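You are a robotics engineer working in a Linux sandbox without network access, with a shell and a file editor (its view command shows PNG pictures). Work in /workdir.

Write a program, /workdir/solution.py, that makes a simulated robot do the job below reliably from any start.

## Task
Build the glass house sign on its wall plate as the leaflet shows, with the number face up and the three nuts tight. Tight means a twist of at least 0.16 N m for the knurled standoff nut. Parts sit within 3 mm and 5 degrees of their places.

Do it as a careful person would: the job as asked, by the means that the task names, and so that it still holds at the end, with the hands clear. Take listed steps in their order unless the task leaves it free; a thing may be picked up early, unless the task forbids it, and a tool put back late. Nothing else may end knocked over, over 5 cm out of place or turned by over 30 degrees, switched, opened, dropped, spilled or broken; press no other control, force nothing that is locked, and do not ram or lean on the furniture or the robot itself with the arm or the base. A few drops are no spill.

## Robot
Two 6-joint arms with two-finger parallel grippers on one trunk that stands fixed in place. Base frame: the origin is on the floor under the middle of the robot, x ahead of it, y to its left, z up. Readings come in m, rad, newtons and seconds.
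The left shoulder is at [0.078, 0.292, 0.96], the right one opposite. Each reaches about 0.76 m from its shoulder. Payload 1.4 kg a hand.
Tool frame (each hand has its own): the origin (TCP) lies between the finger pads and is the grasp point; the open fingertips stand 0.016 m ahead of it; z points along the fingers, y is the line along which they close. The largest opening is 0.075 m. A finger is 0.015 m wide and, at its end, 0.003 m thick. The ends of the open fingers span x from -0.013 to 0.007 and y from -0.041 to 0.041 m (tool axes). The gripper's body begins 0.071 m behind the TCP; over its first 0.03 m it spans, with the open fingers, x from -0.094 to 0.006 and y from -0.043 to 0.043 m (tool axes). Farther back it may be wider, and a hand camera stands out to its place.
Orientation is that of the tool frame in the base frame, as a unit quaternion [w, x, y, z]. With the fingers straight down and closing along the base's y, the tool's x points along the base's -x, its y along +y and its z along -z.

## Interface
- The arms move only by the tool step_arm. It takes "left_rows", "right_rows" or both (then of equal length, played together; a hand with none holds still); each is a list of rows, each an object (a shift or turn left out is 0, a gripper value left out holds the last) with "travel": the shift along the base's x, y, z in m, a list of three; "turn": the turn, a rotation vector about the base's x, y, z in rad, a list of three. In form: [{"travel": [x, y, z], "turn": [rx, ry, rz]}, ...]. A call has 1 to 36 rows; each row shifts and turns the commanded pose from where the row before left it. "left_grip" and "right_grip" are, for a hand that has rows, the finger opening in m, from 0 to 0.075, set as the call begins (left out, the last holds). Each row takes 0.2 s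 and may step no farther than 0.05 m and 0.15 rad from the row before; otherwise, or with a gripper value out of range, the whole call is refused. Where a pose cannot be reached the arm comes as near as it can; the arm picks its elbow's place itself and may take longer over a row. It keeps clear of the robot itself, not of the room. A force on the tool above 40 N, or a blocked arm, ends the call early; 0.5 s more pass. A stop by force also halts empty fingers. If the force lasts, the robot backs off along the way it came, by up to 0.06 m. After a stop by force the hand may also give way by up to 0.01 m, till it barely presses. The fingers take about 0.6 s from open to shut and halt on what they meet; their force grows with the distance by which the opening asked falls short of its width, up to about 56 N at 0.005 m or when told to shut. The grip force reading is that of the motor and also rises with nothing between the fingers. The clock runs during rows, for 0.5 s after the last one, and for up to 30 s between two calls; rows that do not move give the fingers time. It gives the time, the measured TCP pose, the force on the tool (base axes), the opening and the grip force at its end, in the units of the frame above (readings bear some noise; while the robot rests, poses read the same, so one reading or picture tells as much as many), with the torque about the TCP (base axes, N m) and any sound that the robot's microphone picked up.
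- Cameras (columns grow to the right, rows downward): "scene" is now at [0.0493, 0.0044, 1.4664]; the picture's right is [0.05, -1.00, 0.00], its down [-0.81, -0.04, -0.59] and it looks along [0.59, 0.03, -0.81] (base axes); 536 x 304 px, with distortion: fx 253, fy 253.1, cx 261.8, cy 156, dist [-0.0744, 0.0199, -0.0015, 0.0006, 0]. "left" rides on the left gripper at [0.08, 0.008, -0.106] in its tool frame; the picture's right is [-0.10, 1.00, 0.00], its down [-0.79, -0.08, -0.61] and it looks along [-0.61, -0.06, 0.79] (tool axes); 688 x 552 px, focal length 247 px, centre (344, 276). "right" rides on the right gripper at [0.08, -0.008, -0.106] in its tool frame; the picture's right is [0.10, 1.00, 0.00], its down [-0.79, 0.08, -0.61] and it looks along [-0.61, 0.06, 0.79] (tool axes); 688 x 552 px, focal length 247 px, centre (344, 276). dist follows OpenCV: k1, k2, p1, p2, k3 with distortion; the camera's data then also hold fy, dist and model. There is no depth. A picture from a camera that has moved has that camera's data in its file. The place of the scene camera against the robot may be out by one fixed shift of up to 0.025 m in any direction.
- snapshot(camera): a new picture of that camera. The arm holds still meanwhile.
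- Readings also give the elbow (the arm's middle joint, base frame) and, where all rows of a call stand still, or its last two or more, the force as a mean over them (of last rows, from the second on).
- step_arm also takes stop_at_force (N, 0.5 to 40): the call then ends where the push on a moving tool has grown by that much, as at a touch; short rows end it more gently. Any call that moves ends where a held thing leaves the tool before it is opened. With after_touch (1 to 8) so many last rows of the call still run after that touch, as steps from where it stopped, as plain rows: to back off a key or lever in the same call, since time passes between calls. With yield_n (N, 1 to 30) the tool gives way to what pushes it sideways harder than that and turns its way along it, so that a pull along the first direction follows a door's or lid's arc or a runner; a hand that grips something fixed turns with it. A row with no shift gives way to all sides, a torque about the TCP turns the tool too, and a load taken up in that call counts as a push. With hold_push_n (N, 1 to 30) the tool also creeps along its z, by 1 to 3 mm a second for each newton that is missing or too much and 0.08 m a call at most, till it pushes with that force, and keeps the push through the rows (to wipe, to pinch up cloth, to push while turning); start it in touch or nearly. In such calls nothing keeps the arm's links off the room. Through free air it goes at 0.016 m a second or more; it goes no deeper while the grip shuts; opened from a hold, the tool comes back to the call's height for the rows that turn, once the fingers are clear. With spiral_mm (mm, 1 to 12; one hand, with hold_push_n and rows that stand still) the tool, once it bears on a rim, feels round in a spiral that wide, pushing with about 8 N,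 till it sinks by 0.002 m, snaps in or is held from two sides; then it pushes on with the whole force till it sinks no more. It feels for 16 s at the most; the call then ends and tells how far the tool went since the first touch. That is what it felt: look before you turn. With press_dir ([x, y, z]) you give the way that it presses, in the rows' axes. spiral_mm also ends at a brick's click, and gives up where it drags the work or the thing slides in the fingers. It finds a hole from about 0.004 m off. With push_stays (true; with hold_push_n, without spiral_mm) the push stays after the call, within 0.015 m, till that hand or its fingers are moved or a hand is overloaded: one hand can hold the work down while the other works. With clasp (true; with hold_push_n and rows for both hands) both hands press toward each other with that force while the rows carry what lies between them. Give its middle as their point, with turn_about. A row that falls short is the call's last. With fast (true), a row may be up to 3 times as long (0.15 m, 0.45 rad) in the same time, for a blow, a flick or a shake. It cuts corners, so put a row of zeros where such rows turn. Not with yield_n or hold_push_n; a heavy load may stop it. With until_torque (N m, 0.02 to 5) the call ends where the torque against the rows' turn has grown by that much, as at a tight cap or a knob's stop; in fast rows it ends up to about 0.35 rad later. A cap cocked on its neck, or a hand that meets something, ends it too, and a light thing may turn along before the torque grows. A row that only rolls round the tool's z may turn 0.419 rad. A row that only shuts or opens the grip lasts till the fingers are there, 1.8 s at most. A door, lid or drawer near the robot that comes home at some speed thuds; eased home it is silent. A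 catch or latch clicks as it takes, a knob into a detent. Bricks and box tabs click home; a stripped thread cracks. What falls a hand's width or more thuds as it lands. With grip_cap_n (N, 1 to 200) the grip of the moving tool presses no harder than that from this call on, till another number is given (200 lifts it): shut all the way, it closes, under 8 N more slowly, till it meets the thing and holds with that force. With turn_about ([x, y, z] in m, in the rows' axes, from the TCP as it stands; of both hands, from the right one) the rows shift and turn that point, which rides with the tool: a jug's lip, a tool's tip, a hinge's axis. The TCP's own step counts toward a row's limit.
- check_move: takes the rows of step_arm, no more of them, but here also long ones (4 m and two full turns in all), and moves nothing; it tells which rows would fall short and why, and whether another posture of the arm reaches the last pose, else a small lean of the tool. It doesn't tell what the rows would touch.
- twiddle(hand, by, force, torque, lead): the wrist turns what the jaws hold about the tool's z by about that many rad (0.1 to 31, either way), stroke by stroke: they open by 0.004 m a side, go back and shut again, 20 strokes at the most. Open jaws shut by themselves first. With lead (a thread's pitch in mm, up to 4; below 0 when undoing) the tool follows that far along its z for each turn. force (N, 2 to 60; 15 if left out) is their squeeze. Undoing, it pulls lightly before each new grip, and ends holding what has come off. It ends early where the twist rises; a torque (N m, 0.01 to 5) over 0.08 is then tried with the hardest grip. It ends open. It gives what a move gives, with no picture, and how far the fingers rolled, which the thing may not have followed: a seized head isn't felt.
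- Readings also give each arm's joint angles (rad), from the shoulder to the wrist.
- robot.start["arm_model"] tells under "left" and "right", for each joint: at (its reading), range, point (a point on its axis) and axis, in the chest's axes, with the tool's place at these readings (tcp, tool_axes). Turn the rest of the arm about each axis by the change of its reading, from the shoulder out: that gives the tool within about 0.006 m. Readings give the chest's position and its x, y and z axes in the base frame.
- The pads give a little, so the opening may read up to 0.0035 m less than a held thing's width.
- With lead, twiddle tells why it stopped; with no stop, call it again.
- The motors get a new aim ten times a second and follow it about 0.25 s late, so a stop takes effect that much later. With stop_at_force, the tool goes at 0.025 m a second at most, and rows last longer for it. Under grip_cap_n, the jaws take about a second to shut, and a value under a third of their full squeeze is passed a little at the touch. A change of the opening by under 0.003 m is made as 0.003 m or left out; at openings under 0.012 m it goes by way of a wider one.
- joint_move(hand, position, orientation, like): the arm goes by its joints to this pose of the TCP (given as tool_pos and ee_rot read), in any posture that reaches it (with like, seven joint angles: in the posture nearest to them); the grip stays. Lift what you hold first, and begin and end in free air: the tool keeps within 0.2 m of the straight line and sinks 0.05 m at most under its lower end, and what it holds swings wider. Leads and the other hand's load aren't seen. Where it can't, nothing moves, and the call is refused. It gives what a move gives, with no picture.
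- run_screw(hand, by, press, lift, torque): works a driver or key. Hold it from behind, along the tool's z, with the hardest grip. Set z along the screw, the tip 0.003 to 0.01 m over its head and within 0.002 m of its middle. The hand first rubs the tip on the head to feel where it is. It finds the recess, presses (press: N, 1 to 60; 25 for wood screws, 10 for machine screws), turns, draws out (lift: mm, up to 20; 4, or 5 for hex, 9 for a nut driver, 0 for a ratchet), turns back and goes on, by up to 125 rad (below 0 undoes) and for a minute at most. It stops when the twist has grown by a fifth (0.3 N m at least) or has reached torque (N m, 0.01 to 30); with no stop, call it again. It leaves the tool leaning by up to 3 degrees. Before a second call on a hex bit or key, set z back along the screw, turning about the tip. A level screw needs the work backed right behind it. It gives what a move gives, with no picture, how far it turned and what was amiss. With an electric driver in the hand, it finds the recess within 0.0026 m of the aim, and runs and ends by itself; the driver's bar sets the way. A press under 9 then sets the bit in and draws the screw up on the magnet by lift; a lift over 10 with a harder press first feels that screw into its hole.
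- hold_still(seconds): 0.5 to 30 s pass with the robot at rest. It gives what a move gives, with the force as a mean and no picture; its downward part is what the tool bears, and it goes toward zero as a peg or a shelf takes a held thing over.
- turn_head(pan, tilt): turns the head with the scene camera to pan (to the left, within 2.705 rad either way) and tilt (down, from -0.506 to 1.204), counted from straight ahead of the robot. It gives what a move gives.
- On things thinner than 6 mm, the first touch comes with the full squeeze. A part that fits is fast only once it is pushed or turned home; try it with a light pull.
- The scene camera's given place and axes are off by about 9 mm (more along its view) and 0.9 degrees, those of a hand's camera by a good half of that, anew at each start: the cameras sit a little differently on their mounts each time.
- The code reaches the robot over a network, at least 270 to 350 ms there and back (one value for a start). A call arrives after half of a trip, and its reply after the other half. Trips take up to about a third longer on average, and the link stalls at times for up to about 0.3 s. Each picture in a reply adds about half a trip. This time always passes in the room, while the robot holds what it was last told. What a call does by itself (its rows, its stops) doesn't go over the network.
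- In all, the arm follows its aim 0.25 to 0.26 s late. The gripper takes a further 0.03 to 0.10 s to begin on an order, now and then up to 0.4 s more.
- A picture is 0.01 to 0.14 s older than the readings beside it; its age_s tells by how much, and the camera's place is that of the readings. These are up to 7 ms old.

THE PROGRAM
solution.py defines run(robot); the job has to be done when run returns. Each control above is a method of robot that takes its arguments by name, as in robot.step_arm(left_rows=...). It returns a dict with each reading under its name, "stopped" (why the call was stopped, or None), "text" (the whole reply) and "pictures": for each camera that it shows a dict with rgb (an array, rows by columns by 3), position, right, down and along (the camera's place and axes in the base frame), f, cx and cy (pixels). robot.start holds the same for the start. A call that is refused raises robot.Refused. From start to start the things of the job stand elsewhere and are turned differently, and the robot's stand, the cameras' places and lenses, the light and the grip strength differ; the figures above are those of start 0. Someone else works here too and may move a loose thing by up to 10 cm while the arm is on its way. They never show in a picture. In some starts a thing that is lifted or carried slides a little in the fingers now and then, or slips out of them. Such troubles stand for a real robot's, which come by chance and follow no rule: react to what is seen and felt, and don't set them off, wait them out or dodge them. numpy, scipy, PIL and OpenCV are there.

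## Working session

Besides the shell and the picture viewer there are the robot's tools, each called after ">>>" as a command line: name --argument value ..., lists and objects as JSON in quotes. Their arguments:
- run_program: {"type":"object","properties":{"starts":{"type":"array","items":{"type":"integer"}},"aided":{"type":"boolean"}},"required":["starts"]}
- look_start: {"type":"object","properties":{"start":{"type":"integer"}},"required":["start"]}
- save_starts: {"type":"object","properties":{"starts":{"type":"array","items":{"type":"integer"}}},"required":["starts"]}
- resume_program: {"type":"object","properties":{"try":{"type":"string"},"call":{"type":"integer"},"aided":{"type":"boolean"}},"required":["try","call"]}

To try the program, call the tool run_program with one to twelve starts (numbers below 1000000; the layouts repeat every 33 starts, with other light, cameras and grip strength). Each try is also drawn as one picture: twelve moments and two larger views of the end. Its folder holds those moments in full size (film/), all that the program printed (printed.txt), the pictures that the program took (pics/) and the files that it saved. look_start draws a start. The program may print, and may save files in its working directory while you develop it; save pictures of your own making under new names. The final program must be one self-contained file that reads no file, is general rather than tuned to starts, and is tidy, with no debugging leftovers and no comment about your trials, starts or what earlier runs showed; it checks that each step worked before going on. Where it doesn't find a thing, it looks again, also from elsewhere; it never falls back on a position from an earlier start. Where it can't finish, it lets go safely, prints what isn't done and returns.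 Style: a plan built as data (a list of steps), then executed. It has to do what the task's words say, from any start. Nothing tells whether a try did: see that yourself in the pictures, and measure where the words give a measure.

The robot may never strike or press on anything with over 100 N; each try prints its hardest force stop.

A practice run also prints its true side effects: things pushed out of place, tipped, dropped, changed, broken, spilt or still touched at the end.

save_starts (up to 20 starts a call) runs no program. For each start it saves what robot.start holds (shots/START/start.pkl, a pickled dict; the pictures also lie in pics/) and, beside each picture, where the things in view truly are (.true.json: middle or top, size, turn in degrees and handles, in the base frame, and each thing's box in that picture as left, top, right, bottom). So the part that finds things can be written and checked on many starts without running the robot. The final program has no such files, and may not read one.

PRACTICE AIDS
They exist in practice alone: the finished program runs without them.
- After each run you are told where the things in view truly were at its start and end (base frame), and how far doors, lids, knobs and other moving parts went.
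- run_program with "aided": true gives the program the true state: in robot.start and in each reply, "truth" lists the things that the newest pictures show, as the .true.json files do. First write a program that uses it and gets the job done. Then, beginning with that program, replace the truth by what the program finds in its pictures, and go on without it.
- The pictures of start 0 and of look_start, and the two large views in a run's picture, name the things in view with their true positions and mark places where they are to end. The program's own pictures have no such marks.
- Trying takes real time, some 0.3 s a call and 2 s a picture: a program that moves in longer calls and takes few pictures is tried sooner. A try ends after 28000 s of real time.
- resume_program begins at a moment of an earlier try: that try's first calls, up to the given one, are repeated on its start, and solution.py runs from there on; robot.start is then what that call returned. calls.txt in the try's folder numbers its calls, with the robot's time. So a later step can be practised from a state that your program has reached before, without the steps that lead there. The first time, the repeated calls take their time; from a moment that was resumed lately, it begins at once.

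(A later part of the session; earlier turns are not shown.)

```bash
cd /workdir; cat cell.py; cat devlog.py
```

```text
from arm import *
from devlog import *  # DEV

TRAVEL_HEIGHT = 0.147


class Trouble(Exception):
    """A step has not worked."""


def apex_at(point, R):
    """The tool pose that has the fingers' lowest corner at a point."""
    return Pose(point - R @ APEX, R)


def shifted(pose, by):
    return Pose(pose.p + by, pose.R)


def straight(a, b, step=0.012):
    """Poses on the straight way from a to b."""
    d = b.minus(a)
    n = int(max(np.linalg.norm(d[:3]) / step, np.linalg.norm(d[3:]) / 0.2)) + 1
    return [a.moved(d * (i + 1) / n) for i in range(n)]


def gap(solids, points):
    """How far the points keep from the convex solids."""
    return min((points @ s.planes[:, :3].T + s.planes[:, 3]).max(1).min() for s in solids)


def resting(shift, turn=0.02):
    """The doubt (mm, degrees) in the pose of a thing that lies flat on its support."""
    return spread([shift, shift, 0.02], [0.02, 0.02, turn])


class Cell:
    """The robot, its model of the work place, and the means to move and to look."""

    def __init__(self, robot):
        self.robot = robot
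        self.arms = [Arm(robot.start, side) for side in ("left", "right")]
        self.board = Body("board", Pose(), None, board_shapes())
        self.plate = Body("plate", Pose(PLATE_PLACE), self.board, plate_shapes(), resting(1, 0.7))
        self.parts = [Body(kind, Pose(rest_place(kind, i)), self.board, part_shapes(kind), resting(1.5, 1.5 if kind in POSTS else 0.02))
                      for kind in RADIUS for i in range(1 if kind in POSTS else 3)]

    def things(self):
        return [self.board, self.plate] + self.parts

    def bodies(self):
        return self.things() + [arm.tool for arm in self.arms]

    def other(self, arm):
        return self.arms[arm is self.arms[0]]

    def held(self, arm):
        return [part for part in self.parts if part.parent is arm.tool]

    def hand(self, arm, opening):
        return gripper_shapes(round(opening, 3)) + arm.fittings

    def cloud(self, arm):
        """Points on the hand and on what it holds, in the tool's frame."""
        return np.concatenate([s.cloud for s in self.hand(arm, 0.05)]
                              + [part.pose(s.cloud) for part in self.held(arm) for s in part.solids()])

    def clearance(self, arm, pose, opening, skip=()):
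        """How far the hand at this pose keeps from the things on the table."""
        solids = self.hand(arm, opening)
        corners, least, cloud = pose(np.concatenate([s.cloud for s in solids])), 1.0, []
        for body in self.things():
            if body not in skip and body.parent not in [a.tool for a in self.arms]:
                place = body.world()
                least = min(least, gap(body.solids(), place.inv()(corners)))
                cloud += [place(s.cloud) for s in body.solids()]
        return min(least, gap(solids, pose.inv()(np.concatenate(cloud))))

    def apart(self, poses):
        """How far the two hands at these poses keep from each other, with what they hold."""
        return min(gap(self.hand(arm, 0.05), (poses[arm].inv() @ poses[self.other(arm)])(self.cloud(self.other(arm)))) for arm in poses)

    def play(self, aims, grips=None, gain=0.0, wait=0, **options):
        """Sends joint aims to the arms. Tells whether they were played to their end."""
        rows = {arm: arm.rows(a) for arm, a in aims.items()}
        count = max(len(r) for r in rows.values()) + wait
        ways = {arm: a[-1] - ([arm.aim] + a)[-2] for arm, a in aims.items()}
        for first in range(0, count, 36):
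            call = dict(options)
            for arm in aims:
                call[arm.side + "_rows"] = (rows[arm] + [{}] * (count - len(rows[arm])))[first:first + 36]
                if grips and arm in grips:
                    call[arm.side + "_grip"] = grips[arm]
            reply = self.robot.step_arm(**call)
            for arm in self.arms:
                arm.read(reply)
            if reply["stopped"] or "out of reach" in reply["text"]:
                for arm in aims:
                    arm.aim = arm.q.copy()
                return False
        for arm in aims:
            arm.aim = aims[arm][-1]
            arm.learn(ways[arm], gain)
        return True

    def route(self, arm, poses):
        path, q = [], arm.now()
        for pose in poses:
            q, room = arm.solve(pose, q)
            if room < -0.1:
                note("unreachable", pose.p, q)  # DEV
                raise Trouble(f"the {arm.side} hand can't reach {np.round(pose.p, 2)}")
            path.append(q)
        return path

    def move(self, arm, poses, grip=None, pause=0, pace=0.02, **options):
        """Takes an arm through these tool poses, after a pause of so many rows in which the fingers may work."""
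        aims = [arm.aim] * pause + arm.aims(self.route(arm, poses), pace)
        return self.play({arm: aims}, None if grip is None else {arm: grip}, **options)

    def nudge(self, arm, move, gain=0.4):
        """Makes a small move of the tool from where it stands."""
        aim = arm.nudged(move)
        rows = int(np.linalg.norm(move[:3]) / 0.0035) + 1
        return self.play({arm: list(np.linspace(arm.aim, aim, rows + 1)[1:])}, gain=gain)

    def settle(self, arm, pose, within, tries=6):
        """Nudges the tool to within so many m of a pose (along x, y and z), as far as the readings tell."""
        misses = []  # DEV
        for _ in range(tries):
            miss = pose.minus(arm.tool.pose)
            misses.append(fmt(miss[:3]))  # DEV
            if (np.abs(miss[:3]) < within).all() or not self.nudge(arm, miss * np.repeat([0.85, 0.4], 3)):
                break
        note("  settle", arm.side, *misses)  # DEV

    def grip(self, arm, opening, wait=2, **options):
        return self.play({arm: [arm.aim]}, {arm: opening}, wait=wait, **options)

    def raised(self, arm, q):
        """Joint angles near q at which the hand and its load pass over everything on the board."""
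        pose = arm.chain(q)[0]
        short = self.board.pose.p[2] + TRAVEL_HEIGHT + 0.004 * arm.load[0] - pose(self.cloud(arm))[:, 2].min()
        home = unit((arm.pivots[0] - pose.p) * [1, 1, 0])
        for back in np.arange(0, 0.1, 0.01) if short > 0 else ():
            higher, room = arm.solve(shifted(pose, short * Z + back * home), q)
            if room > 0.01:
                return higher
        return q

    def overhead(self, arm, goal):
        """Joint angles that lead straight up, across and straight down to a tool pose."""
        first, last = arm.now(), self.route(arm, [goal])[0]
        if np.abs(last - first).max() < 0.02:
            return [last]
        path = []
        for q in (first, last):
            low, high = arm.chain(q)[0], arm.chain(self.raised(arm, q))[0]
            path.append([q] + [arm.solve(pose, q)[0] for pose in straight(low, high, 0.04)])
        across = np.linspace(path[0][-1], path[1][-1], int(np.abs(path[0][-1] - path[1][-1]).max() / 0.35) + 2)[1:-1]
        path = path[0] + [self.raised(arm, q) for q in across] + path[1][::-1]
        return [q for q, before in zip(path[1:], path) if np.abs(q - before).max() > 1e-3]

    def travel(self, goals, grips=None, pace=0.042):
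        """Takes the hands over the work to these poses."""
        aims = {arm: arm.aims(self.overhead(arm, goal), pace) for arm, goal in goals.items()}
        if not self.play(aims, grips, gain=0.8, wait=1):
            raise Trouble("a hand was stopped on its way")

    def picture(self, camera):
        return Picture(self.robot.snapshot(camera=camera)["pictures"][camera])

    def locate(self, view, tool):
        """Fits a hand's pose to its picture, searching the wider the less is known of it."""
        pose, doubt = tool.pose, tool.doubt
        reach = min(36, 3000 * np.sqrt(np.diag(doubt)[:3].max()))
        trials = [(reach, 0 * X)] + [(max(reach, 24), reach / 1800 * way) for way in (0 * X, X, -X, Y, -Y, Z, -Z)]
        results = []
        for reach, shift in trials:
            tool.pose = shifted(pose, shift)
            if reach > 6:
                aim_camera(view, tool, reach)
            fit([view], {tool: (pose, doubt * (4 if results else 1))}, (9, 6, 4, 3) if reach > 12 else (5, 3))
            results.append((agreement([view]) or 0, tool.pose))
            if results[-1][0] > 0.5:
                break
        if len(results) > 1: note("  trials", *["%.2f" % r[0] for r in results])  # DEV
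        tool.pose = max(results[::-1], key=lambda result: result[0])[1]
        if len(results) > 1:
            tool.doubt = 4 * doubt

    def look(self, arms, seek=None, tag=""):
        """Takes pictures with these hands and fits their poses and those of the things in view.

        seek gives, for some bodies, the moves by which they may have left the model's place."""
        views = [View(self.picture(arm.side), arm.camera, self.bodies()) for arm in arms]
        record(self, "state", tag, len(arms))  # DEV
        expected = {arm.tool: arm.tool.pose for arm in arms}
        for arm, view in zip(arms, views):
            self.locate(view, arm.tool)
        for body, moves in (seek or {}).items():
            before = body.pose
            for some in moves:
                scan(views, body, some, toll=0.1)
            if np.abs(body.pose.minus(before)).max() > 1e-6:
                note("  moved", body.name, fmt(body.pose.minus(before)))  # DEV
                body.doubt = 25 * body.doubt
        in_view = {view.bodies[i] for view in views for i in view.owner} | {self.plate}
        priors = {tool: (pose, tool.doubt) for tool, pose in expected.items()}
        priors.update({body: (body.pose, body.doubt) for body in self.things()[1:] if body in in_view or body in (seek or ())})
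        cov = fit(views, priors, (4, 3, 2, 2), swell=0.5)
        record(self, "fitted", tag, len(arms), views, priors, seek)  # DEV
        for body in priors:
            floor = spread(0.05, 0.01) if body in expected else spread(0.25, 0.25)
            body.doubt = cov[body] + np.minimum(floor, np.diag(np.maximum(np.diag(body.doubt - cov[body]), 0)))
        for arm, view in zip(arms, views):
            if (agreement([view]) or 0) < 0.25:
                arm.tool.pose = expected[arm.tool]
                raise Trouble(f"the {arm.side} camera doesn't make out the board")
            arm.sighted()
        return views
import pickle, time, builtins, os
import numpy as np
np.set_printoptions(linewidth=200, suppress=True, precision=4, legacy="1.25")
T0 = time.time()
os.getcwd() == "/workdir" or os.makedirs("log", exist_ok=True)
STATE = dict(calls=0, move=0.0, pic=0.0, pics=0, n=0, recent=[], reply={}, truth=None)


def note(*a):
    with open("dev.txt", "a") as f:
        builtins.print(*a, file=f)


def fmt(d):
    d = np.asarray(d)
    return "[" + " ".join("%.1f" % v for v in d[:3] * 1e3) + (" ; " + " ".join("%.1f" % v for v in np.degrees(d[3:])) if len(d) > 3 else "") + "]"


class Spy:
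    def __init__(self, robot):
        self.robot, self.start, self.Refused = robot, robot.start, robot.Refused
        for t in robot.start.get("truth") or []:
            if "board" in t["name"]:
                STATE["C"] = np.array([t["centre"][0] + 0.02, t["centre"][1], 0.76])

    def __getattr__(self, name):
        def call(**k):
            t = time.time()
            STATE["calls"] += 1
            r = getattr(self.robot, name)(**k)
            if r.get("truth"):
                STATE["truth"] = r["truth"]
            if name == "snapshot":
                STATE["pic"] += time.time() - t
                STATE["pics"] += 1
                STATE["recent"] = STATE["recent"][-3:] + [(k["camera"], r["pictures"][k["camera"]])]
            else:
                STATE["move"] += time.time() - t
                STATE["reply"] = {a: b for a, b in r.items() if a not in ("pictures", "truth")}
                odd = [l for l in r["text"].split("\n") if ("reach" in l or "sound" in l or "stop" in l or "heard" in l or "left the" in l) and "so far" not in l]
                if odd:
                    note("   !!", r["time"], odd)
            return r
        return call


def state(c):
    B = c.bodies() + [a.camera for a in c.arms]
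    return [(b.name, b.pose.p, b.pose.R, B.index(b.parent) if b.parent else None) for b in B], [a.opening for a in c.arms]


def record(c, kind, tag, n, views=None, priors=None, seek=None):
    if kind == "state":
        STATE["before"] = state(c)
        return
    STATE["n"] += 1
    B = c.bodies()
    pickle.dump(dict(tag=tag, before=STATE["before"], state=state(c), pics=STATE["recent"][-n:], truth=STATE["truth"], reply=STATE["reply"],
                     priors={B.index(b): (p.p, p.R, cov) for b, (p, cov) in priors.items() if b in B}), open("log/%03d.pkl" % STATE["n"], "wb"))
    from vis import agreement, Pose
    out = []
    for k, b in enumerate(B):
        if b in priors and (b.name in ("left", "right") or b in (seek or ())):
            was = Pose(*STATE["before"][0][k][1:3])
            tool = b.name in ("left", "right")
            out.append(f"| {b.name} {fmt(b.pose.minus(was))} " + "/".join("%.2f" % (agreement([v], None if tool else [b]) or -1) for v in views if not tool or v.camera.parent is b))
    note("look#%d" % STATE["n"], tag, *out)


NAMES = {"long": "long", "short": "short", "bush": "bush", "nut": "nut", "green": "green", "clear": "clear", "plate": "plate"}


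def truth(c, body):
    """True place relative to the true board, mm."""
    if not STATE["truth"] or STATE.get("C") is None:
        return ""
    p = c.board.pose.inv()(body.world().p)
    T = [t for t in STATE["truth"] if NAMES[body.name] in t["name"]]
    if not T:
        return ""
    t = min(T, key=lambda t: np.linalg.norm(t["centre"] - STATE["C"] - p))
    return f"true {np.round((t['centre'] - STATE['C']) * 1e3).astype(int)} y{t['yaw']:.0f} t{t['tilt']}"


def checkpoint(c, name):
    robot, c.robot = c.robot, None
    pickle.dump((c, {k: STATE[k] for k in ("calls", "n", "C") if k in STATE}), open(f"ck_{name}.pkl", "wb"))
    c.robot = robot
    note(f"=== {name}: calls {STATE['calls']} sim {STATE['reply'].get('time')} real {time.time() - T0:.0f} cpu {time.process_time():.0f} move {STATE['move']:.0f} pic {STATE['pic']:.0f}/{STATE['pics']}")
```

```bash
cd /workdir; cat job.py
```

```text
from cell import *

# How high over a part's origin the fingers' lowest corner takes it, and how far its foot reaches under that origin.
GRIP_HEIGHT = {"long": 0.013, "short": 0.006, "bush": -0.0005, "nut": 0.006}
FOOT = {"long": 0, "short": 0, "bush": SHANK, "nut": 0, "green": 0, "clear": 0}
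# Heights at which a part may be let go on its stud, the best first.
RELEASE = {"long": (0.063, 0.073, 0.088), "short": (0.094, 0.104), "bush": (0.115,), "nut": (0.1205,)}
WIDE = 0.04
AJAR = 0.034
DISC_GAP = 0.02


class Job(Cell):
    """The steps of the assembly."""

    def park(self, arm):
        return Pose([0.33, 0.37 * arm.sign, self.board.pose.p[2] + 0.24], facing(0, 35))

    def stud(self, i, height):
        return self.plate.world()(STUDS[i] + height * Z)

    def calibrate(self):
        """Finds where each hand camera sits on its gripper, from the outline of the fingers against the wall."""
        self.travel({arm: Pose([0.48, 0.3 * arm.sign, 1.05], facing(0, 80)) for arm in self.arms})
        views = {arm: [] for arm in self.arms}
        for opening in (OPEN, 0.045, 0.018):
            if opening < OPEN:
                self.play({arm: [arm.aim] for arm in self.arms}, {arm: opening for arm in self.arms}, wait=2)
            for arm in self.arms:
                fingers = Body("fingers", Pose(), arm.tool, finger_marks(arm.opening))
                views[arm].append(View(self.picture(arm.side), arm.camera, [fingers]))
        for arm in self.arms:
            nominal = arm.camera.pose
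            fit(views[arm], {arm.camera: (nominal, spread(4, 0.01))}, (16, 12, 8, 5, 4))
            fit(views[arm], {arm.camera: (nominal, spread(2, 0.2))}, (3, 2, 2, 1.5))
            note("mount", arm.side, fmt(arm.camera.pose.minus(nominal)), round(agreement(views[arm]), 2))  # DEV

    def find_board(self):
        """Finds the board in the head camera's picture."""
        picture = Picture(self.robot.start["pictures"]["scene"])
        view = View(picture, Body("head", picture.given), self.things())
        found = []
        for x, y in product((0.45, 0.57, 0.69), (-0.12, 0, 0.12)):
            self.board.pose = Pose([x, y, MAT_TOP])
            scan([view], self.board, lattice((slide(X), 0.06, 0.006), (slide(Y), 0.06, 0.006), (slide(Z), 0.03, 0.015),
                                             (turn(Z), 0.02, 0.02)), spacing=7)
            fit([view], {self.board: (self.board.pose, spread(15, 1.5))}, (4, 3, 2))
            found.append((agreement([view]) or 0, self.board.pose))
        share, pose = max(found, key=lambda item: item[0])
        self.board.pose = Pose([*pose.p[:2], MAT_TOP], rot(rotvec(pose.R) * Z))
        note("board", pose.p, np.degrees(rotvec(pose.R)), sorted(round(f[0], 2) for f in found))  # DEV

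    def survey(self):
        """Looks over the board with both hands from two places, which shows the arms' errors and where the parts are."""
        for back, aside, pitch in ((0.2, 0.18, 35), (0.06, 0.13, 55)):
            self.travel({arm: apex_at(self.board.pose([-back, aside * arm.sign, 0.19]), facing(-15 * arm.sign, pitch)) for arm in self.arms},
                        {arm: OPEN for arm in self.arms})
            self.look(self.arms, tag="survey")

    def watch_pose(self, worker, poses, target, height):
        """A pose from which the other hand's camera sees the target from the side while the worker is at these poses."""
        arm = self.other(worker)
        ahead = np.degrees(np.arctan2(*(target - (poses[0] @ worker.camera.pose).p)[1::-1]))
        choices = [(abs(angle - 85) / 25 + (distance - 0.22) / 0.05 + abs(skew) / 25 + (pitch - 45) / 30, angle, distance, skew, pitch)
                   for angle in (115, 100, 85, 70, 55, 40) for distance in (0.22, 0.25, 0.29, 0.34)
                   for skew in (-15, 0, 15, 30) for pitch in (45, 55, 65)]
        for _, angle, distance, skew, pitch in sorted(choices):
            way = ahead - arm.sign * angle
            R = facing(way + arm.sign * skew, pitch)
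            eye = target - distance * rot(np.radians(way) * Z) @ X + (height + 0.0015 * (45 - pitch) * (height < 0.08)) * Z
            pose = Pose(eye - R @ arm.camera.pose.p, R)
            sight = (pose @ arm.camera.pose).inv()(target)
            if (-0.75 < sight[1] / sight[2] < -0.1 and min(self.apart({arm: pose, worker: p}) for p in poses) > 0.03
                    and arm.room([pose]) > 0.06 and self.clearance(arm, pose, OPEN) > 0.015):
                note("  watch", arm.side, angle, distance, skew, pitch)  # DEV
                return pose
        raise Trouble(f"the {arm.side} hand finds no place to watch from")

    def best_yaw(self, arm, points, pitch, opening, skip, spare):
        """The yaw nearest to the arm's own way at which the fingers get to all these points with room to spare."""
        for aside in (0, 10, -10, 20, -20, 30, -30, 45, -45):
            yaw = arm.bearing(points[0]) - arm.sign * aside
            poses = [apex_at(point, facing(yaw, pitch)) for point in points]
            if arm.room(poses, spare) > spare and self.clearance(arm, poses[-1], opening, skip) > 0.004:
                return yaw
        return None

    def plan_grasp(self, part, stud):
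        """Chooses the hand, its lean, its yaw at the part and at the stud, and the height at which it lets go."""
        kind = part.name
        source = part.world().p + GRIP_HEIGHT[kind] * Z
        choices = [(pitch + 100 * np.linalg.norm((source - arm.pivots[0])[:2]) + 1000 * release, arm.side, pitch, release)
                   for arm in self.arms for pitch in (45, 50, 54, 57, 60, 62) for release in RELEASE[kind]]
        for spare in (0.1, 0.07, 0.04, 0.02, -0.05):
            for _, side, pitch, release in sorted(choices):
                arm = self.arms[side == "right"]
                at_stud = [self.stud(stud, height + GRIP_HEIGHT[kind]) for height in (STUD_TOP + 0.02, release)]
                take = self.best_yaw(arm, [source + 0.05 * Z, source], pitch, WIDE, [part], 0.05)
                put = None if take is None else self.best_yaw(arm, at_stud, pitch, AJAR, [part], spare)
                if put is not None:
                    return arm, pitch, take, put, release
        raise Trouble(f"no hand can take the {kind} to its stud")

    def pick(self, arm, part, R):
        """Takes a small part."""
        kind, other = part.name, self.other(arm)
        near = {part: [lattice((slide(X), 0.012, 0.001), (slide(Y), 0.012, 0.001))]}
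        self.travel({arm: apex_at(part.world()([-0.01, 0, 0.06]), R), other: self.park(other)}, {arm: WIDE})
        for height in (GRIP_HEIGHT[kind] + 0.006, None):
            if (agreement(self.look([arm], near if height else None, tag="hover" if height else "grasp"), [part]) or 0) < 0.5:
                raise Trouble(f"the {kind} is not where it was")
            if height:
                way = [apex_at(part.world().p + h * Z, R) for h in (0.04, 0.02, height)]
                self.move(arm, way, gain=0.7)
        goal = apex_at(part.world().p + GRIP_HEIGHT[kind] * Z, R)
        self.settle(arm, goal, np.array([0.0015, 0.0015, 0.001 if kind == "bush" else 0.0017]))
        self.grip(arm, 0, wait=4, grip_cap_n=12)
        note("  grasp miss", fmt(arm.tool.pose(APEX) - goal(APEX)), truth(self, part), "opening", arm.opening, STATE["reply"][arm.side + "_gripper_force"])  # DEV
        part.hand_over(arm.tool, spread([1, 0.3, 1], [0.4, 1.5, 0.4]))
        part.pose.p[1] = 0
        part.shapes = part_shapes(kind, ANY)
        self.check_hold(arm, part)

    def check_hold(self, arm, part):
        width = HEIGHT[part.name] if part.name in POSTS else 2 * RADIUS[part.name]
        if not -0.0036 < arm.opening - width < 0.002:
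            raise Trouble(f"the {part.name} is not in the fingers")

    def watch(self, arm, part, wide=False, tag=""):
        """Looks with both hands at a held part, which may have slid in the fingers."""
        self.check_hold(arm, part)
        x, y, z = arm.tool.pose.R.T
        if part.name in POSTS:
            moves = [lattice((slide(x), 0.015, 0.0015), (slide(z), 0.015, 0.0015), (turn(x), 0.04, 0.02), (turn(z), 0.04, 0.02)),
                     lattice((turn(y), 0.2, 0.01))]
            drift = spread([0.7, 0.2, 0.7], [0.4, 0.7, 0.4])
        else:
            moves = [lattice((slide(x), 0.008, 0.001), (slide(z), 0.008, 0.001), (turn(y), 0.28, 0.07))]
            drift = spread([0.25, 0.05, 0.25], [0.1, 1, 0.1])
        part.doubt = part.doubt + drift
        return self.look([arm, self.other(arm)], {part: moves}, tag=tag)

    def misses(self, part, holes):
        """How far a part's holes are beside their studs at the most, and their heights."""
        place = self.plate.world().inv() @ part.world()
        misses = np.array([place(point) - STUDS[stud] for point, stud in holes])
        return np.linalg.norm(misses[:, :2], axis=1).max(), misses[:, 2]

    def lower(self, arm, part, over, holes, height, enough):
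        """Lowers a held part toward a height with a light touch, till it is low enough. Tells whether it seems to be.

        over gives the tool's pose for a height of the part; holes are pairs of a point on the part and its stud."""
        drop = self.misses(part, holes)[1].mean() - height
        for _ in range(4):
            move = over(self.misses(part, holes)[1].mean()).minus(arm.tool.pose) * np.repeat([0.85, 0.6], 3)
            self.nudge(arm, move - slide(drop * Z), gain=0)
            off, heights = self.misses(part, holes)
            self.report("down", part, holes)  # DEV
            if heights.max() < enough or off > 0.003:
                break
            drop = 0.0018
        return heights.max() < enough and off < 0.004

    def report(self, what, part, holes):  # DEV
        place = self.plate.world().inv() @ part.world()  # DEV
        note("  " + what, *[fmt(place(point) - STUDS[stud]) for point, stud in holes], truth(self, part))  # DEV

    def thread(self, arm, part, over, holes, sunk):
        """Gets a held part so far down over the studs' tips, beginning again where it stays on top of them."""
        top = STUD_TOP + FOOT[part.name]
        self.watch(arm, part, tag="over")
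        for attempt in range(10):
            self.move(arm, straight(arm.tool.pose, over(top + 0.005)), gain=0.7)
            for _ in range(4):
                self.watch(arm, part, tag="aim")
                self.report("aim", part, holes)  # DEV
                off, heights = self.misses(part, holes)
                if off < 0.0018 and np.ptp(heights) < 0.003:
                    break
                self.nudge(arm, over(top + 0.004).minus(arm.tool.pose) * np.repeat([0.85, 0.6], 3))
            self.lower(arm, part, over, holes, top - 0.0045, top - sunk - 0.0005)
            off, heights = self.misses(part, holes)
            if heights.max() < top - 0.001:
                self.watch(arm, part, tag="fed")
                self.report("fed", part, holes)  # DEV
                off, heights = self.misses(part, holes)
                if heights.max() < top - sunk and off < (0.002 if len(holes) == 1 else 0.004):
                    return
            self.move(arm, straight(arm.tool.pose, arm.eased(shifted(arm.tool.pose, 0.012 * Z), part.world().p)), gain=0.7)
            self.plate.doubt = self.plate.doubt + resting(0.5, 0.5)
        raise Trouble(f"the {part.name} doesn't go over the stud")

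    def slip_on(self, kind, stud):
        """Puts a barrel, a bush or a nut on a stud."""
        part = min((p for p in self.parts if p.name == kind and p.parent is self.board), key=lambda p: abs(p.pose.p[1]))
        arm, pitch, take, put, release = self.plan_grasp(part, stud)
        note("plan", kind, stud, arm.side, pitch, round(take), round(put), release)  # DEV
        other, R = self.other(arm), facing(put, pitch)
        self.pick(arm, part, facing(take, pitch))

        def over(height):
            upright = rot(np.cross(R @ part.pose.R[:, 2], Z)) @ R
            return arm.eased(Pose(self.stud(stud, height) - upright @ part.pose.p, upright), self.stud(stud, height))

        top = STUD_TOP + FOOT[kind]
        watch = self.watch_pose(arm, [over(top + 0.02), over(top - 0.02)], self.stud(stud, STUD_TOP), 0.045)
        self.travel({arm: over(top + 0.018), other: watch}, {other: OPEN})
        self.thread(arm, part, over, [(0 * X, stud)], 0.0014 if kind == "nut" else 0.0025)
        if kind == "nut":
            self.move(arm, self.swing(arm.tool.pose, stud, -20))
        else:
            self.move(arm, straight(arm.tool.pose, over(release), 0.008))
            note("  low", fmt(self.plate.world().inv()(part.world().p) - STUDS[stud]))  # DEV
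        part.hand_over(self.plate, resting(0.6))
        part.pose, part.stud = Pose(STUDS[stud] + (STUD_TOP - 0.0025 if kind == "nut" else SEAT[kind]) * Z), stud
        self.move(arm, straight(arm.tool.pose, shifted(arm.tool.pose, 0.025 * Z)), grip=AJAR, pause=3)
        self.plate.doubt = self.plate.doubt + resting(0.5, 0.5)
        part.doubt = part.doubt + spread([0, 0, 1], 0)
        views = self.look([arm, other], {part: [lattice((slide(Z), 0.006, 0.001))]}, tag="done")
        note("  done", fmt(part.pose.p - STUDS[stud]), agreement(views, [part]), truth(self, part), truth(self, self.plate), fmt(self.plate.pose.minus(Pose())))  # DEV
        if kind != "nut":
            if abs(part.pose.p[2] - SEAT[kind]) > 0.002 or (agreement(views, [part]) or 0) < 0.4:
                raise Trouble(f"the {kind} is not seated")
            part.pose.p[2], part.doubt = SEAT[kind], resting(0.5)

    def swing(self, pose, stud, angle):
        """Tool poses on the way round a stud."""
        axis, n = self.stud(stud, STUD_TOP), int(abs(angle) / 7.5) + 1
        return [Pose(axis, rot(np.radians(angle) * (i + 1) / n * Z)) @ Pose(-axis) @ pose for i in range(n)]

    def plan_disc(self, disc):
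        """Chooses a hand and a hold on the disc's rim that serve both at the post and over the studs.

        Returns the hand, and the tool's pose in the disc's frame on the rim and just outside it."""
        kind = disc.name
        source, goal = disc.world(), self.plate.world() @ Pose(SEAT[kind] * Z)
        choices = []
        for arm in self.arms:
            own = (arm.bearing(source.p) + arm.bearing(goal.p)) / 2
            cross = source.p[1] * arm.sign < self.board.pose.p[1] * arm.sign
            choices += [(abs(yaw - own) / 30 + abs(aside) / 25 + 2 * cross, arm.side, yaw, aside, roll)
                        for yaw in range(-80, 81, 5) for aside in (0, 20, -20, 40, -40, 60, -60, 80, -80, 100, -100) for roll in (-90, 90)]
        best, most = None, -0.1
        for _, side, yaw, aside, roll in sorted(choices):
            arm, R = self.arms[side == "right"], facing(yaw, 90, roll)
            inward = rot(np.radians(yaw + aside) * Z) @ X
            hold = Pose(HEIGHT[kind] / 2 * Z - (RADIUS[kind] - 0.014) * inward - R @ [-0.003, 0, 0.008], R)
            clear = shifted(hold, -0.036 * inward)
            arm.load = (WEIGHT[kind], hold.inv().p)
            room = arm.room([goal @ hold, shifted(goal @ hold, 0.06 * Z)], most)
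            arm.load = (0.0, 0 * X)
            room = min(room, arm.room([goal @ clear, source @ clear, source @ hold], most)) if room > most else room
            if (room > most and self.clearance(arm, goal @ hold, 0.016, [disc]) > 0.004
                    and self.clearance(arm, goal @ clear, DISC_GAP, [disc]) > 0.005
                    and self.clearance(arm, source @ hold, DISC_GAP, [disc]) > 0.005
                    and self.clearance(arm, source @ clear, DISC_GAP) > 0.005):
                best, most = (arm, hold, clear), room + 0.01
                chosen = (side, yaw, aside, roll, round(room, 2))  # DEV
                if room > 0.07:
                    break
        if best is None:
            raise Trouble(f"no hand can take the {kind} disc to the studs")
        note("plan", kind, *chosen)  # DEV
        return best

    def lay_disc(self, kind):
        """Takes a disc by its rim and lowers it over the three studs."""
        disc = next(p for p in self.parts if p.name == kind)
        arm, hold, clear = self.plan_disc(disc)
        other = self.other(arm)

        def report(what):  # DEV
            note("  " + what, fmt((self.plate.world().inv() @ disc.world()).minus(Pose())), truth(self, disc), "plate", fmt(self.plate.pose.minus(Pose())))  # DEV

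        def over(height):
            place = self.plate.world() @ Pose(height * Z)
            return arm.eased(place @ disc.pose.inv(), place.p)

        self.travel({arm: shifted(disc.world() @ clear, 0.04 * Z), other: self.park(other)}, {arm: DISC_GAP})
        self.look([arm], tag="disc hover")
        self.move(arm, straight(arm.tool.pose, disc.world() @ clear), gain=0.7)
        self.look([arm], tag="disc near")
        self.settle(arm, disc.world() @ clear, 0.0025)
        self.move(arm, straight(arm.tool.pose, disc.world() @ hold), gain=0.5)
        self.look([arm], tag="disc at")
        self.settle(arm, disc.world() @ hold, np.array([0.002, 0.002, 0.001]))
        report("at")  # DEV
        self.grip(arm, 0, wait=3, grip_cap_n=200)
        disc.hand_over(arm.tool, spread([1, 0.7, 1], [1.5, 0.7, 1.5]))
        self.check_hold(arm, disc)
        arm.load = (WEIGHT[kind], disc.pose.p)
        self.move(arm, straight(arm.tool.pose, arm.eased(shifted(arm.tool.pose, 0.04 * Z), disc.world().p)), gain=0.9, wait=1)
        self.look([arm], tag="disc up")
        report("up")  # DEV
        watch = self.watch_pose(arm, [over(STUD_TOP + 0.03), over(SEAT[kind])], self.plate.world()(STUD_TOP * Z), 0.12)
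        self.travel({arm: over(STUD_TOP + 0.03), other: watch}, {other: OPEN}, pace=0.025)
        report("over")  # DEV
        self.thread(arm, disc, over, [(s, i) for i, s in enumerate(STUDS)], 0.003)
        self.move(arm, straight(arm.tool.pose, over(SEAT[kind] + 0.006), 0.006))
        for _ in range(7):
            self.watch(arm, disc, tag="disc low")
            report("low")  # DEV
            place = self.plate.world().inv() @ disc.world()
            misses = place(STUDS) - STUDS - SEAT[kind] * Z
            off = np.linalg.norm(misses[:, :2], axis=1).max()
            if off < (0.0007 if kind == "clear" else 0.0012) and misses[:, 2].min() < 0.002:
                break
            self.nudge(arm, over(max(place.p[2] - 0.003, SEAT[kind] + 0.0012)).minus(arm.tool.pose) * np.repeat([0.8, 0.5], 3))
        arm.load = (0.0, disc.pose.p)
        self.move(arm, [over(SEAT[kind] + 0.001)], pace=0.005)
        self.watch(arm, disc, tag="disc down")
        report("down")  # DEV
        away = arm.tool.pose.R @ hold.R.T @ (clear.p - hold.p)
        level = arm.tool.pose
        disc.hand_over(self.plate, resting(1, 1))
        disc.pose = Pose([*disc.pose.p[:2], SEAT[kind]], rot(rotvec(disc.pose.R) * Z))
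        self.grip(arm, 0.017)
        note("  sprang", fmt(arm.tool.pose.minus(level)))  # DEV
        self.settle(arm, level, np.array([0.004, 0.004, 0.002]))
        self.move(arm, straight(arm.tool.pose, shifted(level, away), 0.006), gain=0.5)
        note("  out", fmt(arm.tool.pose.minus(shifted(level, away))))  # DEV
        views = self.look([arm, other], {disc: [lattice((slide(X), 0.004, 0.001), (slide(Y), 0.004, 0.001), (turn(Z), 0.06, 0.02))]}, tag="disc done")
        report("done")  # DEV
        if (agreement(views, [disc]) or 0) < 0.4:
            raise Trouble(f"the {kind} disc is not seated")

    def plan_strokes(self, nut):
        """Chooses the hand, its lean and the widest range of yaws in which it can turn a nut."""
        choices = []
        points = [self.stud(nut.stud, height) for height in (STUD_TOP + 0.02, SEAT["nut"])]
        skip = [self.plate] + [part for part in self.parts if getattr(part, "stud", None) == nut.stud]
        for arm, pitch, spare in product(self.arms, (45, 50, 55, 60, 65), (0.11, 0.07)):
            yaws = []
            for way in (1, -1):
                for yaw in arm.bearing(points[0]) + way * np.arange(0, 41, 5):
                    poses = [apex_at(point, facing(yaw, pitch)) for point in points]
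                    if arm.room(poses, spare) < spare or self.clearance(arm, poses[1], AJAR, skip) < 0.004:
                        break
                    yaws.append(yaw)
            if yaws:
                choices.append((np.ptp(yaws) - pitch / 2 + 500 * spare, arm.side, pitch, max(yaws), min(yaws)))
        if not choices:
            raise Trouble("no hand can turn the nut")
        _, side, pitch, first, last = max(choices)
        return self.arms[side == "right"], pitch, first, last

    def at_nut(self, nut, pitch, first, last):
        """Tool poses on the way round a nut, from one yaw to another."""
        point = self.stud(nut.stud, nut.pose.p[2] + 0.004)
        return [apex_at(point, facing(yaw, pitch)) for yaw in np.linspace(first, last, int(abs(last - first) / 7.5) + 2)]

    def spin(self, arm, nut, pitch, yaw, rounds, along=0.009, across=0.007, pace=0.007):
        """Rolls a loose nut down its thread: the left pad rubs forward along its rim, the right pad back."""
        middle, turned = shifted(self.at_nut(nut, pitch, yaw, yaw)[0], -0.003 * Z), rot(np.radians(yaw) * Z)
        corners = [(-along, -across, 0), (along, -across, 0), (along, across, 0), (-along, across, 0)]
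        self.move(arm, [shifted(middle, turned @ corner) for corner in corners * rounds] + [middle], pace=pace)
```

```bash
cd /workdir; cat solution.py; cat replay.py; cat m0.py; cat show.py; ls runs | tr '\n' ' '; ls old tmp | head -50
```

```text
import os
os.environ["OMP_NUM_THREADS"] = "1"
import sys, traceback, pickle
sys.path.insert(0, "/workdir")
from job import *

OUT = [(-0.17, 0.15, 0.17, 0, 15), (-0.02, 0.13, 0.17, -15, 25), (0.0, 0.3, 0.17, -55, 30), (-0.28, 0.3, 0.2, 15, 15)]


def run(robot):
    c = Job(Spy(robot))
    rng = np.random.default_rng(int(os.getcwd().split("start")[-1]))
    try:
        c.find_board(); c.calibrate(); c.survey()
        for batch in (["long", "short", "bush", "nut"], ["nut", "bush", "short", "long"]):
            for kind in batch:
                try:
                    part = min((p for p in c.parts if p.name == kind), key=lambda p: abs(p.pose.p[1]))
                    stud = rng.integers(3)
                    arm, pitch, take, put, release = c.plan_grasp(part, stud)
                    c.pick(arm, part, facing(take, pitch))
                    f = rng.uniform(0.0, 0.9)
                    p = arm.tool.pose(APEX) * (1 - f) + f * c.stud(stud, 0.15)
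                    p[2] = c.board.pose.p[2] + (0.155 if f > 0.2 else rng.uniform(0.04, 0.15))
                    c.travel({arm: apex_at(p, facing(take, pitch))})
                    note("drop", kind, fmt(c.board.pose.inv()(part.world().p)))
                    c.grip(arm, 0.06, wait=4)
                except Trouble as t:
                    note("trouble", kind, t)
                c.parts.remove(part)
            for x, y, z, yaw, pitch in OUT:
                try:
                    c.travel({a: apex_at(c.board.pose([x, y * a.sign, z]), facing(yaw * a.sign, pitch)) for a in c.arms}, {a: OPEN for a in c.arms})
                    c.look(c.arms, tag="outlook")
                    for t in STATE["truth"]:
                        q = t["centre"] - STATE["C"]
                        if any(k in t["name"] for k in ("barrel", "bush", "nut")) and (abs(q[0] + 0.13) > 0.002 or t["tilt"] > 3) and x == -0.17:
                            note("   lies", t["name"], fmt(q), t["tilt"], t["yaw"])
                except Trouble as t:
                    note("trouble", t)
            checkpoint(c, "b" + batch[0])
    except Exception:
        note(traceback.format_exc())
from arm import *
from show import sheet
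import pickle,glob,sys
from m0 import draw
def load(run,n): return pickle.load(open(f'/workdir/runs/{run}/log/{int(n):03d}.pkl','rb'))
def build(state):
    S,ops=state; B=[]
    for name,p,R,par in S:
        sh=board_shapes() if name=='board' else plate_shapes() if name=='plate' else part_shapes(name,ANY if par is not None and par>0 and name not in POSTS else LIGHT) if name in RADIUS else gripper_shapes(round(ops[name=='right'],3),0.0012) if name!='camera' else []
        B.append(Body(name,Pose(p,R),None,sh))
    for b,s in zip(B,S): b.parent=None if s[3] is None else B[s[3]]
    return B
def views(e,which='state'):
    B=build(e[which]); V=[]
    for cam,p in e['pics']:
        v=View(Picture(p),B[-2+(cam=='right')],B[:-2]); v.search(2); v.tag=f"{cam[0]} {e['tag']}"; V.append(v)
    return B,V
def label(im,t):
    im=np.ascontiguousarray(im); cv2.putText(im,t,(3,14),0,0.5,(0,0,255),1); return im
if __name__=='__main__':
    # run cols scale half centre(hand letter, p plate or f full) overlay looks
    run,cols,scale,half,who,over=sys.argv[1:7]; ims=[]
    for n in sys.argv[7:]:
        only=n[-1] if n[-1] in 'lr' else None; n=n.rstrip('lr')
        B,V=views(load(run,n))
        for v in V:
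            if only and v.tag[0]!=only: continue
            if over=='0': v.edges=v.edges[:1]; v.owner=v.owner[:1]; v.weight=v.weight[:1]; v.found=v.found[:1]; v.normal=v.normal[:1]
            c=None if who=='f' else ((B[1].world()([0,0,0.1]) if who=='p' else B[-4+(who=='r')].world()([0.006,0,0.016])-0.012*Z),int(half))
            ims.append(label(draw(v,int(scale),crop=c),n+' '+v.tag))
    sheet(ims,int(cols))
from vis import *
from show import *
def mount(h):
    s=1 if h=='left' else -1
    al=unit(np.array([-0.609,-0.060*s,0.791])); ri=unit(np.array([-0.098*s,0.995,0.])); ri=unit(ri-al*(ri@al))
    return Pose([0.0797,0.008*s,-0.106],np.c_[ri,np.cross(al,ri),al])
def box(lo,hi): return np.array([[x,y,z] for x in (lo[0],hi[0]) for y in (lo[1],hi[1]) for z in (lo[2],hi[2])])
def gripper(op,m=0.004):
    out=[Lump(box((-0.1,-0.05,-0.2),(0.012,0.05,-0.066)))]
    for s in (-1,1):
        pts=np.array([[0.007,0,0.018],[-0.013,0,0.018],[0.007,0.004,0.018],[-0.013,0.004,0.018],[0.01,0,-0.072],[0.01,0.034,-0.066],[-0.094,0,-0.072],[-0.094,0.03,-0.072]])
        pts[:,1]=s*(pts[:,1]+op/2)
        out.append(Lump((pts[:,None]+box([-m]*3,[m]*3)).reshape(-1,3)))
    return out
def draw(v,scale=1,flip=True,crop=None):
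    im=np.ascontiguousarray((v.picture.img[:,:,::-1]*255).astype('uint8'))
    if scale!=1: im=cv2.resize(im,None,fx=scale,fy=scale,interpolation=cv2.INTER_CUBIC)
    uv=v.pixels(v.placed(v.edges.points)); r=v.misfit()
    for p,w,e in zip(uv,v.weight,r):
        c=(0,255,0) if w>0.2 and abs(e)<0.6 else (0,255,255) if w>0.2 and abs(e)<1.2 else (0,0,255)
        x,y=np.round((p+0.5)*scale-0.5).astype(int)
        if 0<=y<im.shape[0] and 0<=x<im.shape[1]: im[y:y+1+(scale>1),x:x+1+(scale>1)]=c
    if crop is not None:
        c=np.round(v.pixels(np.array(crop[0]))*scale).astype(int); k=int(crop[1]*scale)
        im=np.pad(im,((k,k),(k,k),(0,0))); c=np.clip(c,0,[im.shape[1]-2*k,im.shape[0]-2*k]); im=im[c[1]:c[1]+2*k,c[0]:c[0]+2*k]
    return np.ascontiguousarray(im[::-1,::-1] if flip else im)
if __name__=='__main__':
    board=Body('board',Pose([0.6,0,0.76]))
    B=[]
    def add(name,p,shapes): b=Body(name,Pose(p),board,shapes); B.append(b); return b
    add('matfar',[0.14,0,0],[Marks(line([0,-.35,0],[0,.35,0],X,MAT))])
    add('matnear',[-0.18,0,-0.001],[Marks(line([0,-.35,0],[0,.35,0],-X,MAT))])
    for s in (-1,1):
        add('matside',[0,s*.35,0],[Marks(line([-.18,0,0],[.14,0,0],s*Y,MAT))])
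        add('post',[0.02,s*.235,0],[Cylinder(0.025,0,0.06,WOOD,top=False)])
    add('green',[0.02,.235,0.06],[Cylinder(0.0675,0,0.005,GREEN)])
    add('clear',[0.02,-.235,0.06],[Cylinder(0.0825,0,0.005,MINT)])
    hexa=[(0.055*np.cos(a),0.055*np.sin(a)) for a in np.radians(np.arange(6)*60+30)]
    add('nest',[0,0,0],[Block(hexa,0,0.05,WOOD,top=False)])
    tri=[(0.048*np.cos(a),0.048*np.sin(a)) for a in np.radians([0,120,240])]
    add('plate',[0,0,0.05],[Block(tri,0,0.004,ANY,rounding=0.017)])
    for t in tri: add('stud',[*t,0.054],[Cylinder(0.0025,0.002,0.068,LIGHT,top=False,bottom=False)])
    for i in range(3):
        add('long',[-.13,.206+.052*i,0],[Cylinder(0.009,0,0.028,LIGHT)])
        add('short',[-.13,.05+.052*i,0],[Cylinder(0.009,0,0.016,LIGHT)])
        add('bush',[-.13,-.05-.052*i,0],[Cylinder(0.010,0.013,0.017,LIGHT),Cylinder(0.007,0,0.013,WOOD,top=False)])
        add('nut',[-.13,-.206-.052*i,0],[Cylinder(0.011,0,0.0135,LIGHT,top=False),Cylinder(0.0095,0.0135,0.015,LIGHT,bottom=False)])
    V=[];pri={};ims=[]
    for e in pics('006'):
        if e['cam']=='scene': continue
        h=e['cam']; T=Pose(*dev.pose(e['r'],h)); T=Pose(T.p,rot(rotvec(T.R)))
        tool=Body('tool',T,None,gripper(e['r'][h+'_opening'])); cam=Body('cam',mount(h),tool)
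        v=View(Picture(e['pic']),cam,B+[tool])
        coarse_aim(v,tool,33)
        fit([v],{tool:(T,spread(15,4))},(12,8,6,4,3,2,2))
        d=tool.pose.minus(T); print(h,e['tag'],np.round(d[:3]*1e3,1),np.round(np.degrees(d[3:]),2),np.round(v.agreement(),2))
        ims.append(draw(v)); V.append(v); pri[tool]=(T,spread(15,4))
    sheet([ims[i] for i in (2,4,7,9,14,18)],3)
import pickle,cv2,numpy as np,sys
def pics(run):
    import glob
    return [e for e in pickle.load(open(glob.glob(f'/workdir/runs/{run}*/log.pkl')[0],'rb')) if e['kind']=='pic']
def sheet(ims,cols,out='/workdir/tmp/a.png',scale=1):
    H=max(i.shape[0] for i in ims);W=max(i.shape[1] for i in ims)
    ims=[np.pad(i,((0,H-i.shape[0]),(0,W-i.shape[1]),(0,0))) for i in ims]
    ims+=[np.zeros_like(ims[0])]*(-len(ims)%cols)
    S=np.vstack([np.hstack(ims[i:i+cols]) for i in range(0,len(ims),cols)])
    if scale!=1: S=cv2.resize(S,None,fx=scale,fy=scale,interpolation=cv2.INTER_AREA if scale<1 else cv2.INTER_CUBIC)
    cv2.imwrite(out,S)
def img(e,flip=True,label=True):
    im=e['pic']['rgb'][:,:,::-1]
    if flip and e['cam']!='scene': im=im[::-1,::-1]
    im=np.ascontiguousarray(im)
    if label: cv2.putText(im,e['cam']+' '+str(e['tag']),(5,20),0,0.6,(0,0,255),2)
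    return im
if __name__=='__main__':
    P=pics(sys.argv[1]); sel=sys.argv[4:]
    P=[e for e in P if not sel or any(str(e['tag']).startswith(s) for s in sel)]
    sheet([img(e) for e in P],int(sys.argv[2]),scale=float(sys.argv[3]))
002_start1 005_start0 006_start0 007_start0 007_start10 007_start13 007_start2 007_start3 007_start7 008_start0 008_start10 008_start2 009_start0 009_start2 010_start0 011_start0 011_start1 012_start0 012_start1 013_start0 013_start1 014_start1 015_start0 015_start1 015_start3 015_start7 016_start1 017_start1 018_start1 019_start2 019_start26 019_start4 old:
arm.py
cell.py
dev.py
devlog.py
f0.py
f1.py
feas2.py
job.py
k1.py
kin.py
kit.py
m1.py
q2.py
replay.py
s1.py
s2.py
s3.py
s4.py
s5.py
s6.py
s7.py
t1.py
v2
vis.py
vis_old.py
ws.py
ws2.py
x2.py
x3.py
x4.py
x4_solution.py

tmp:
a.png
b.png
discs.pkl
f2.txt
fing.pkl
kerr.pkl
```

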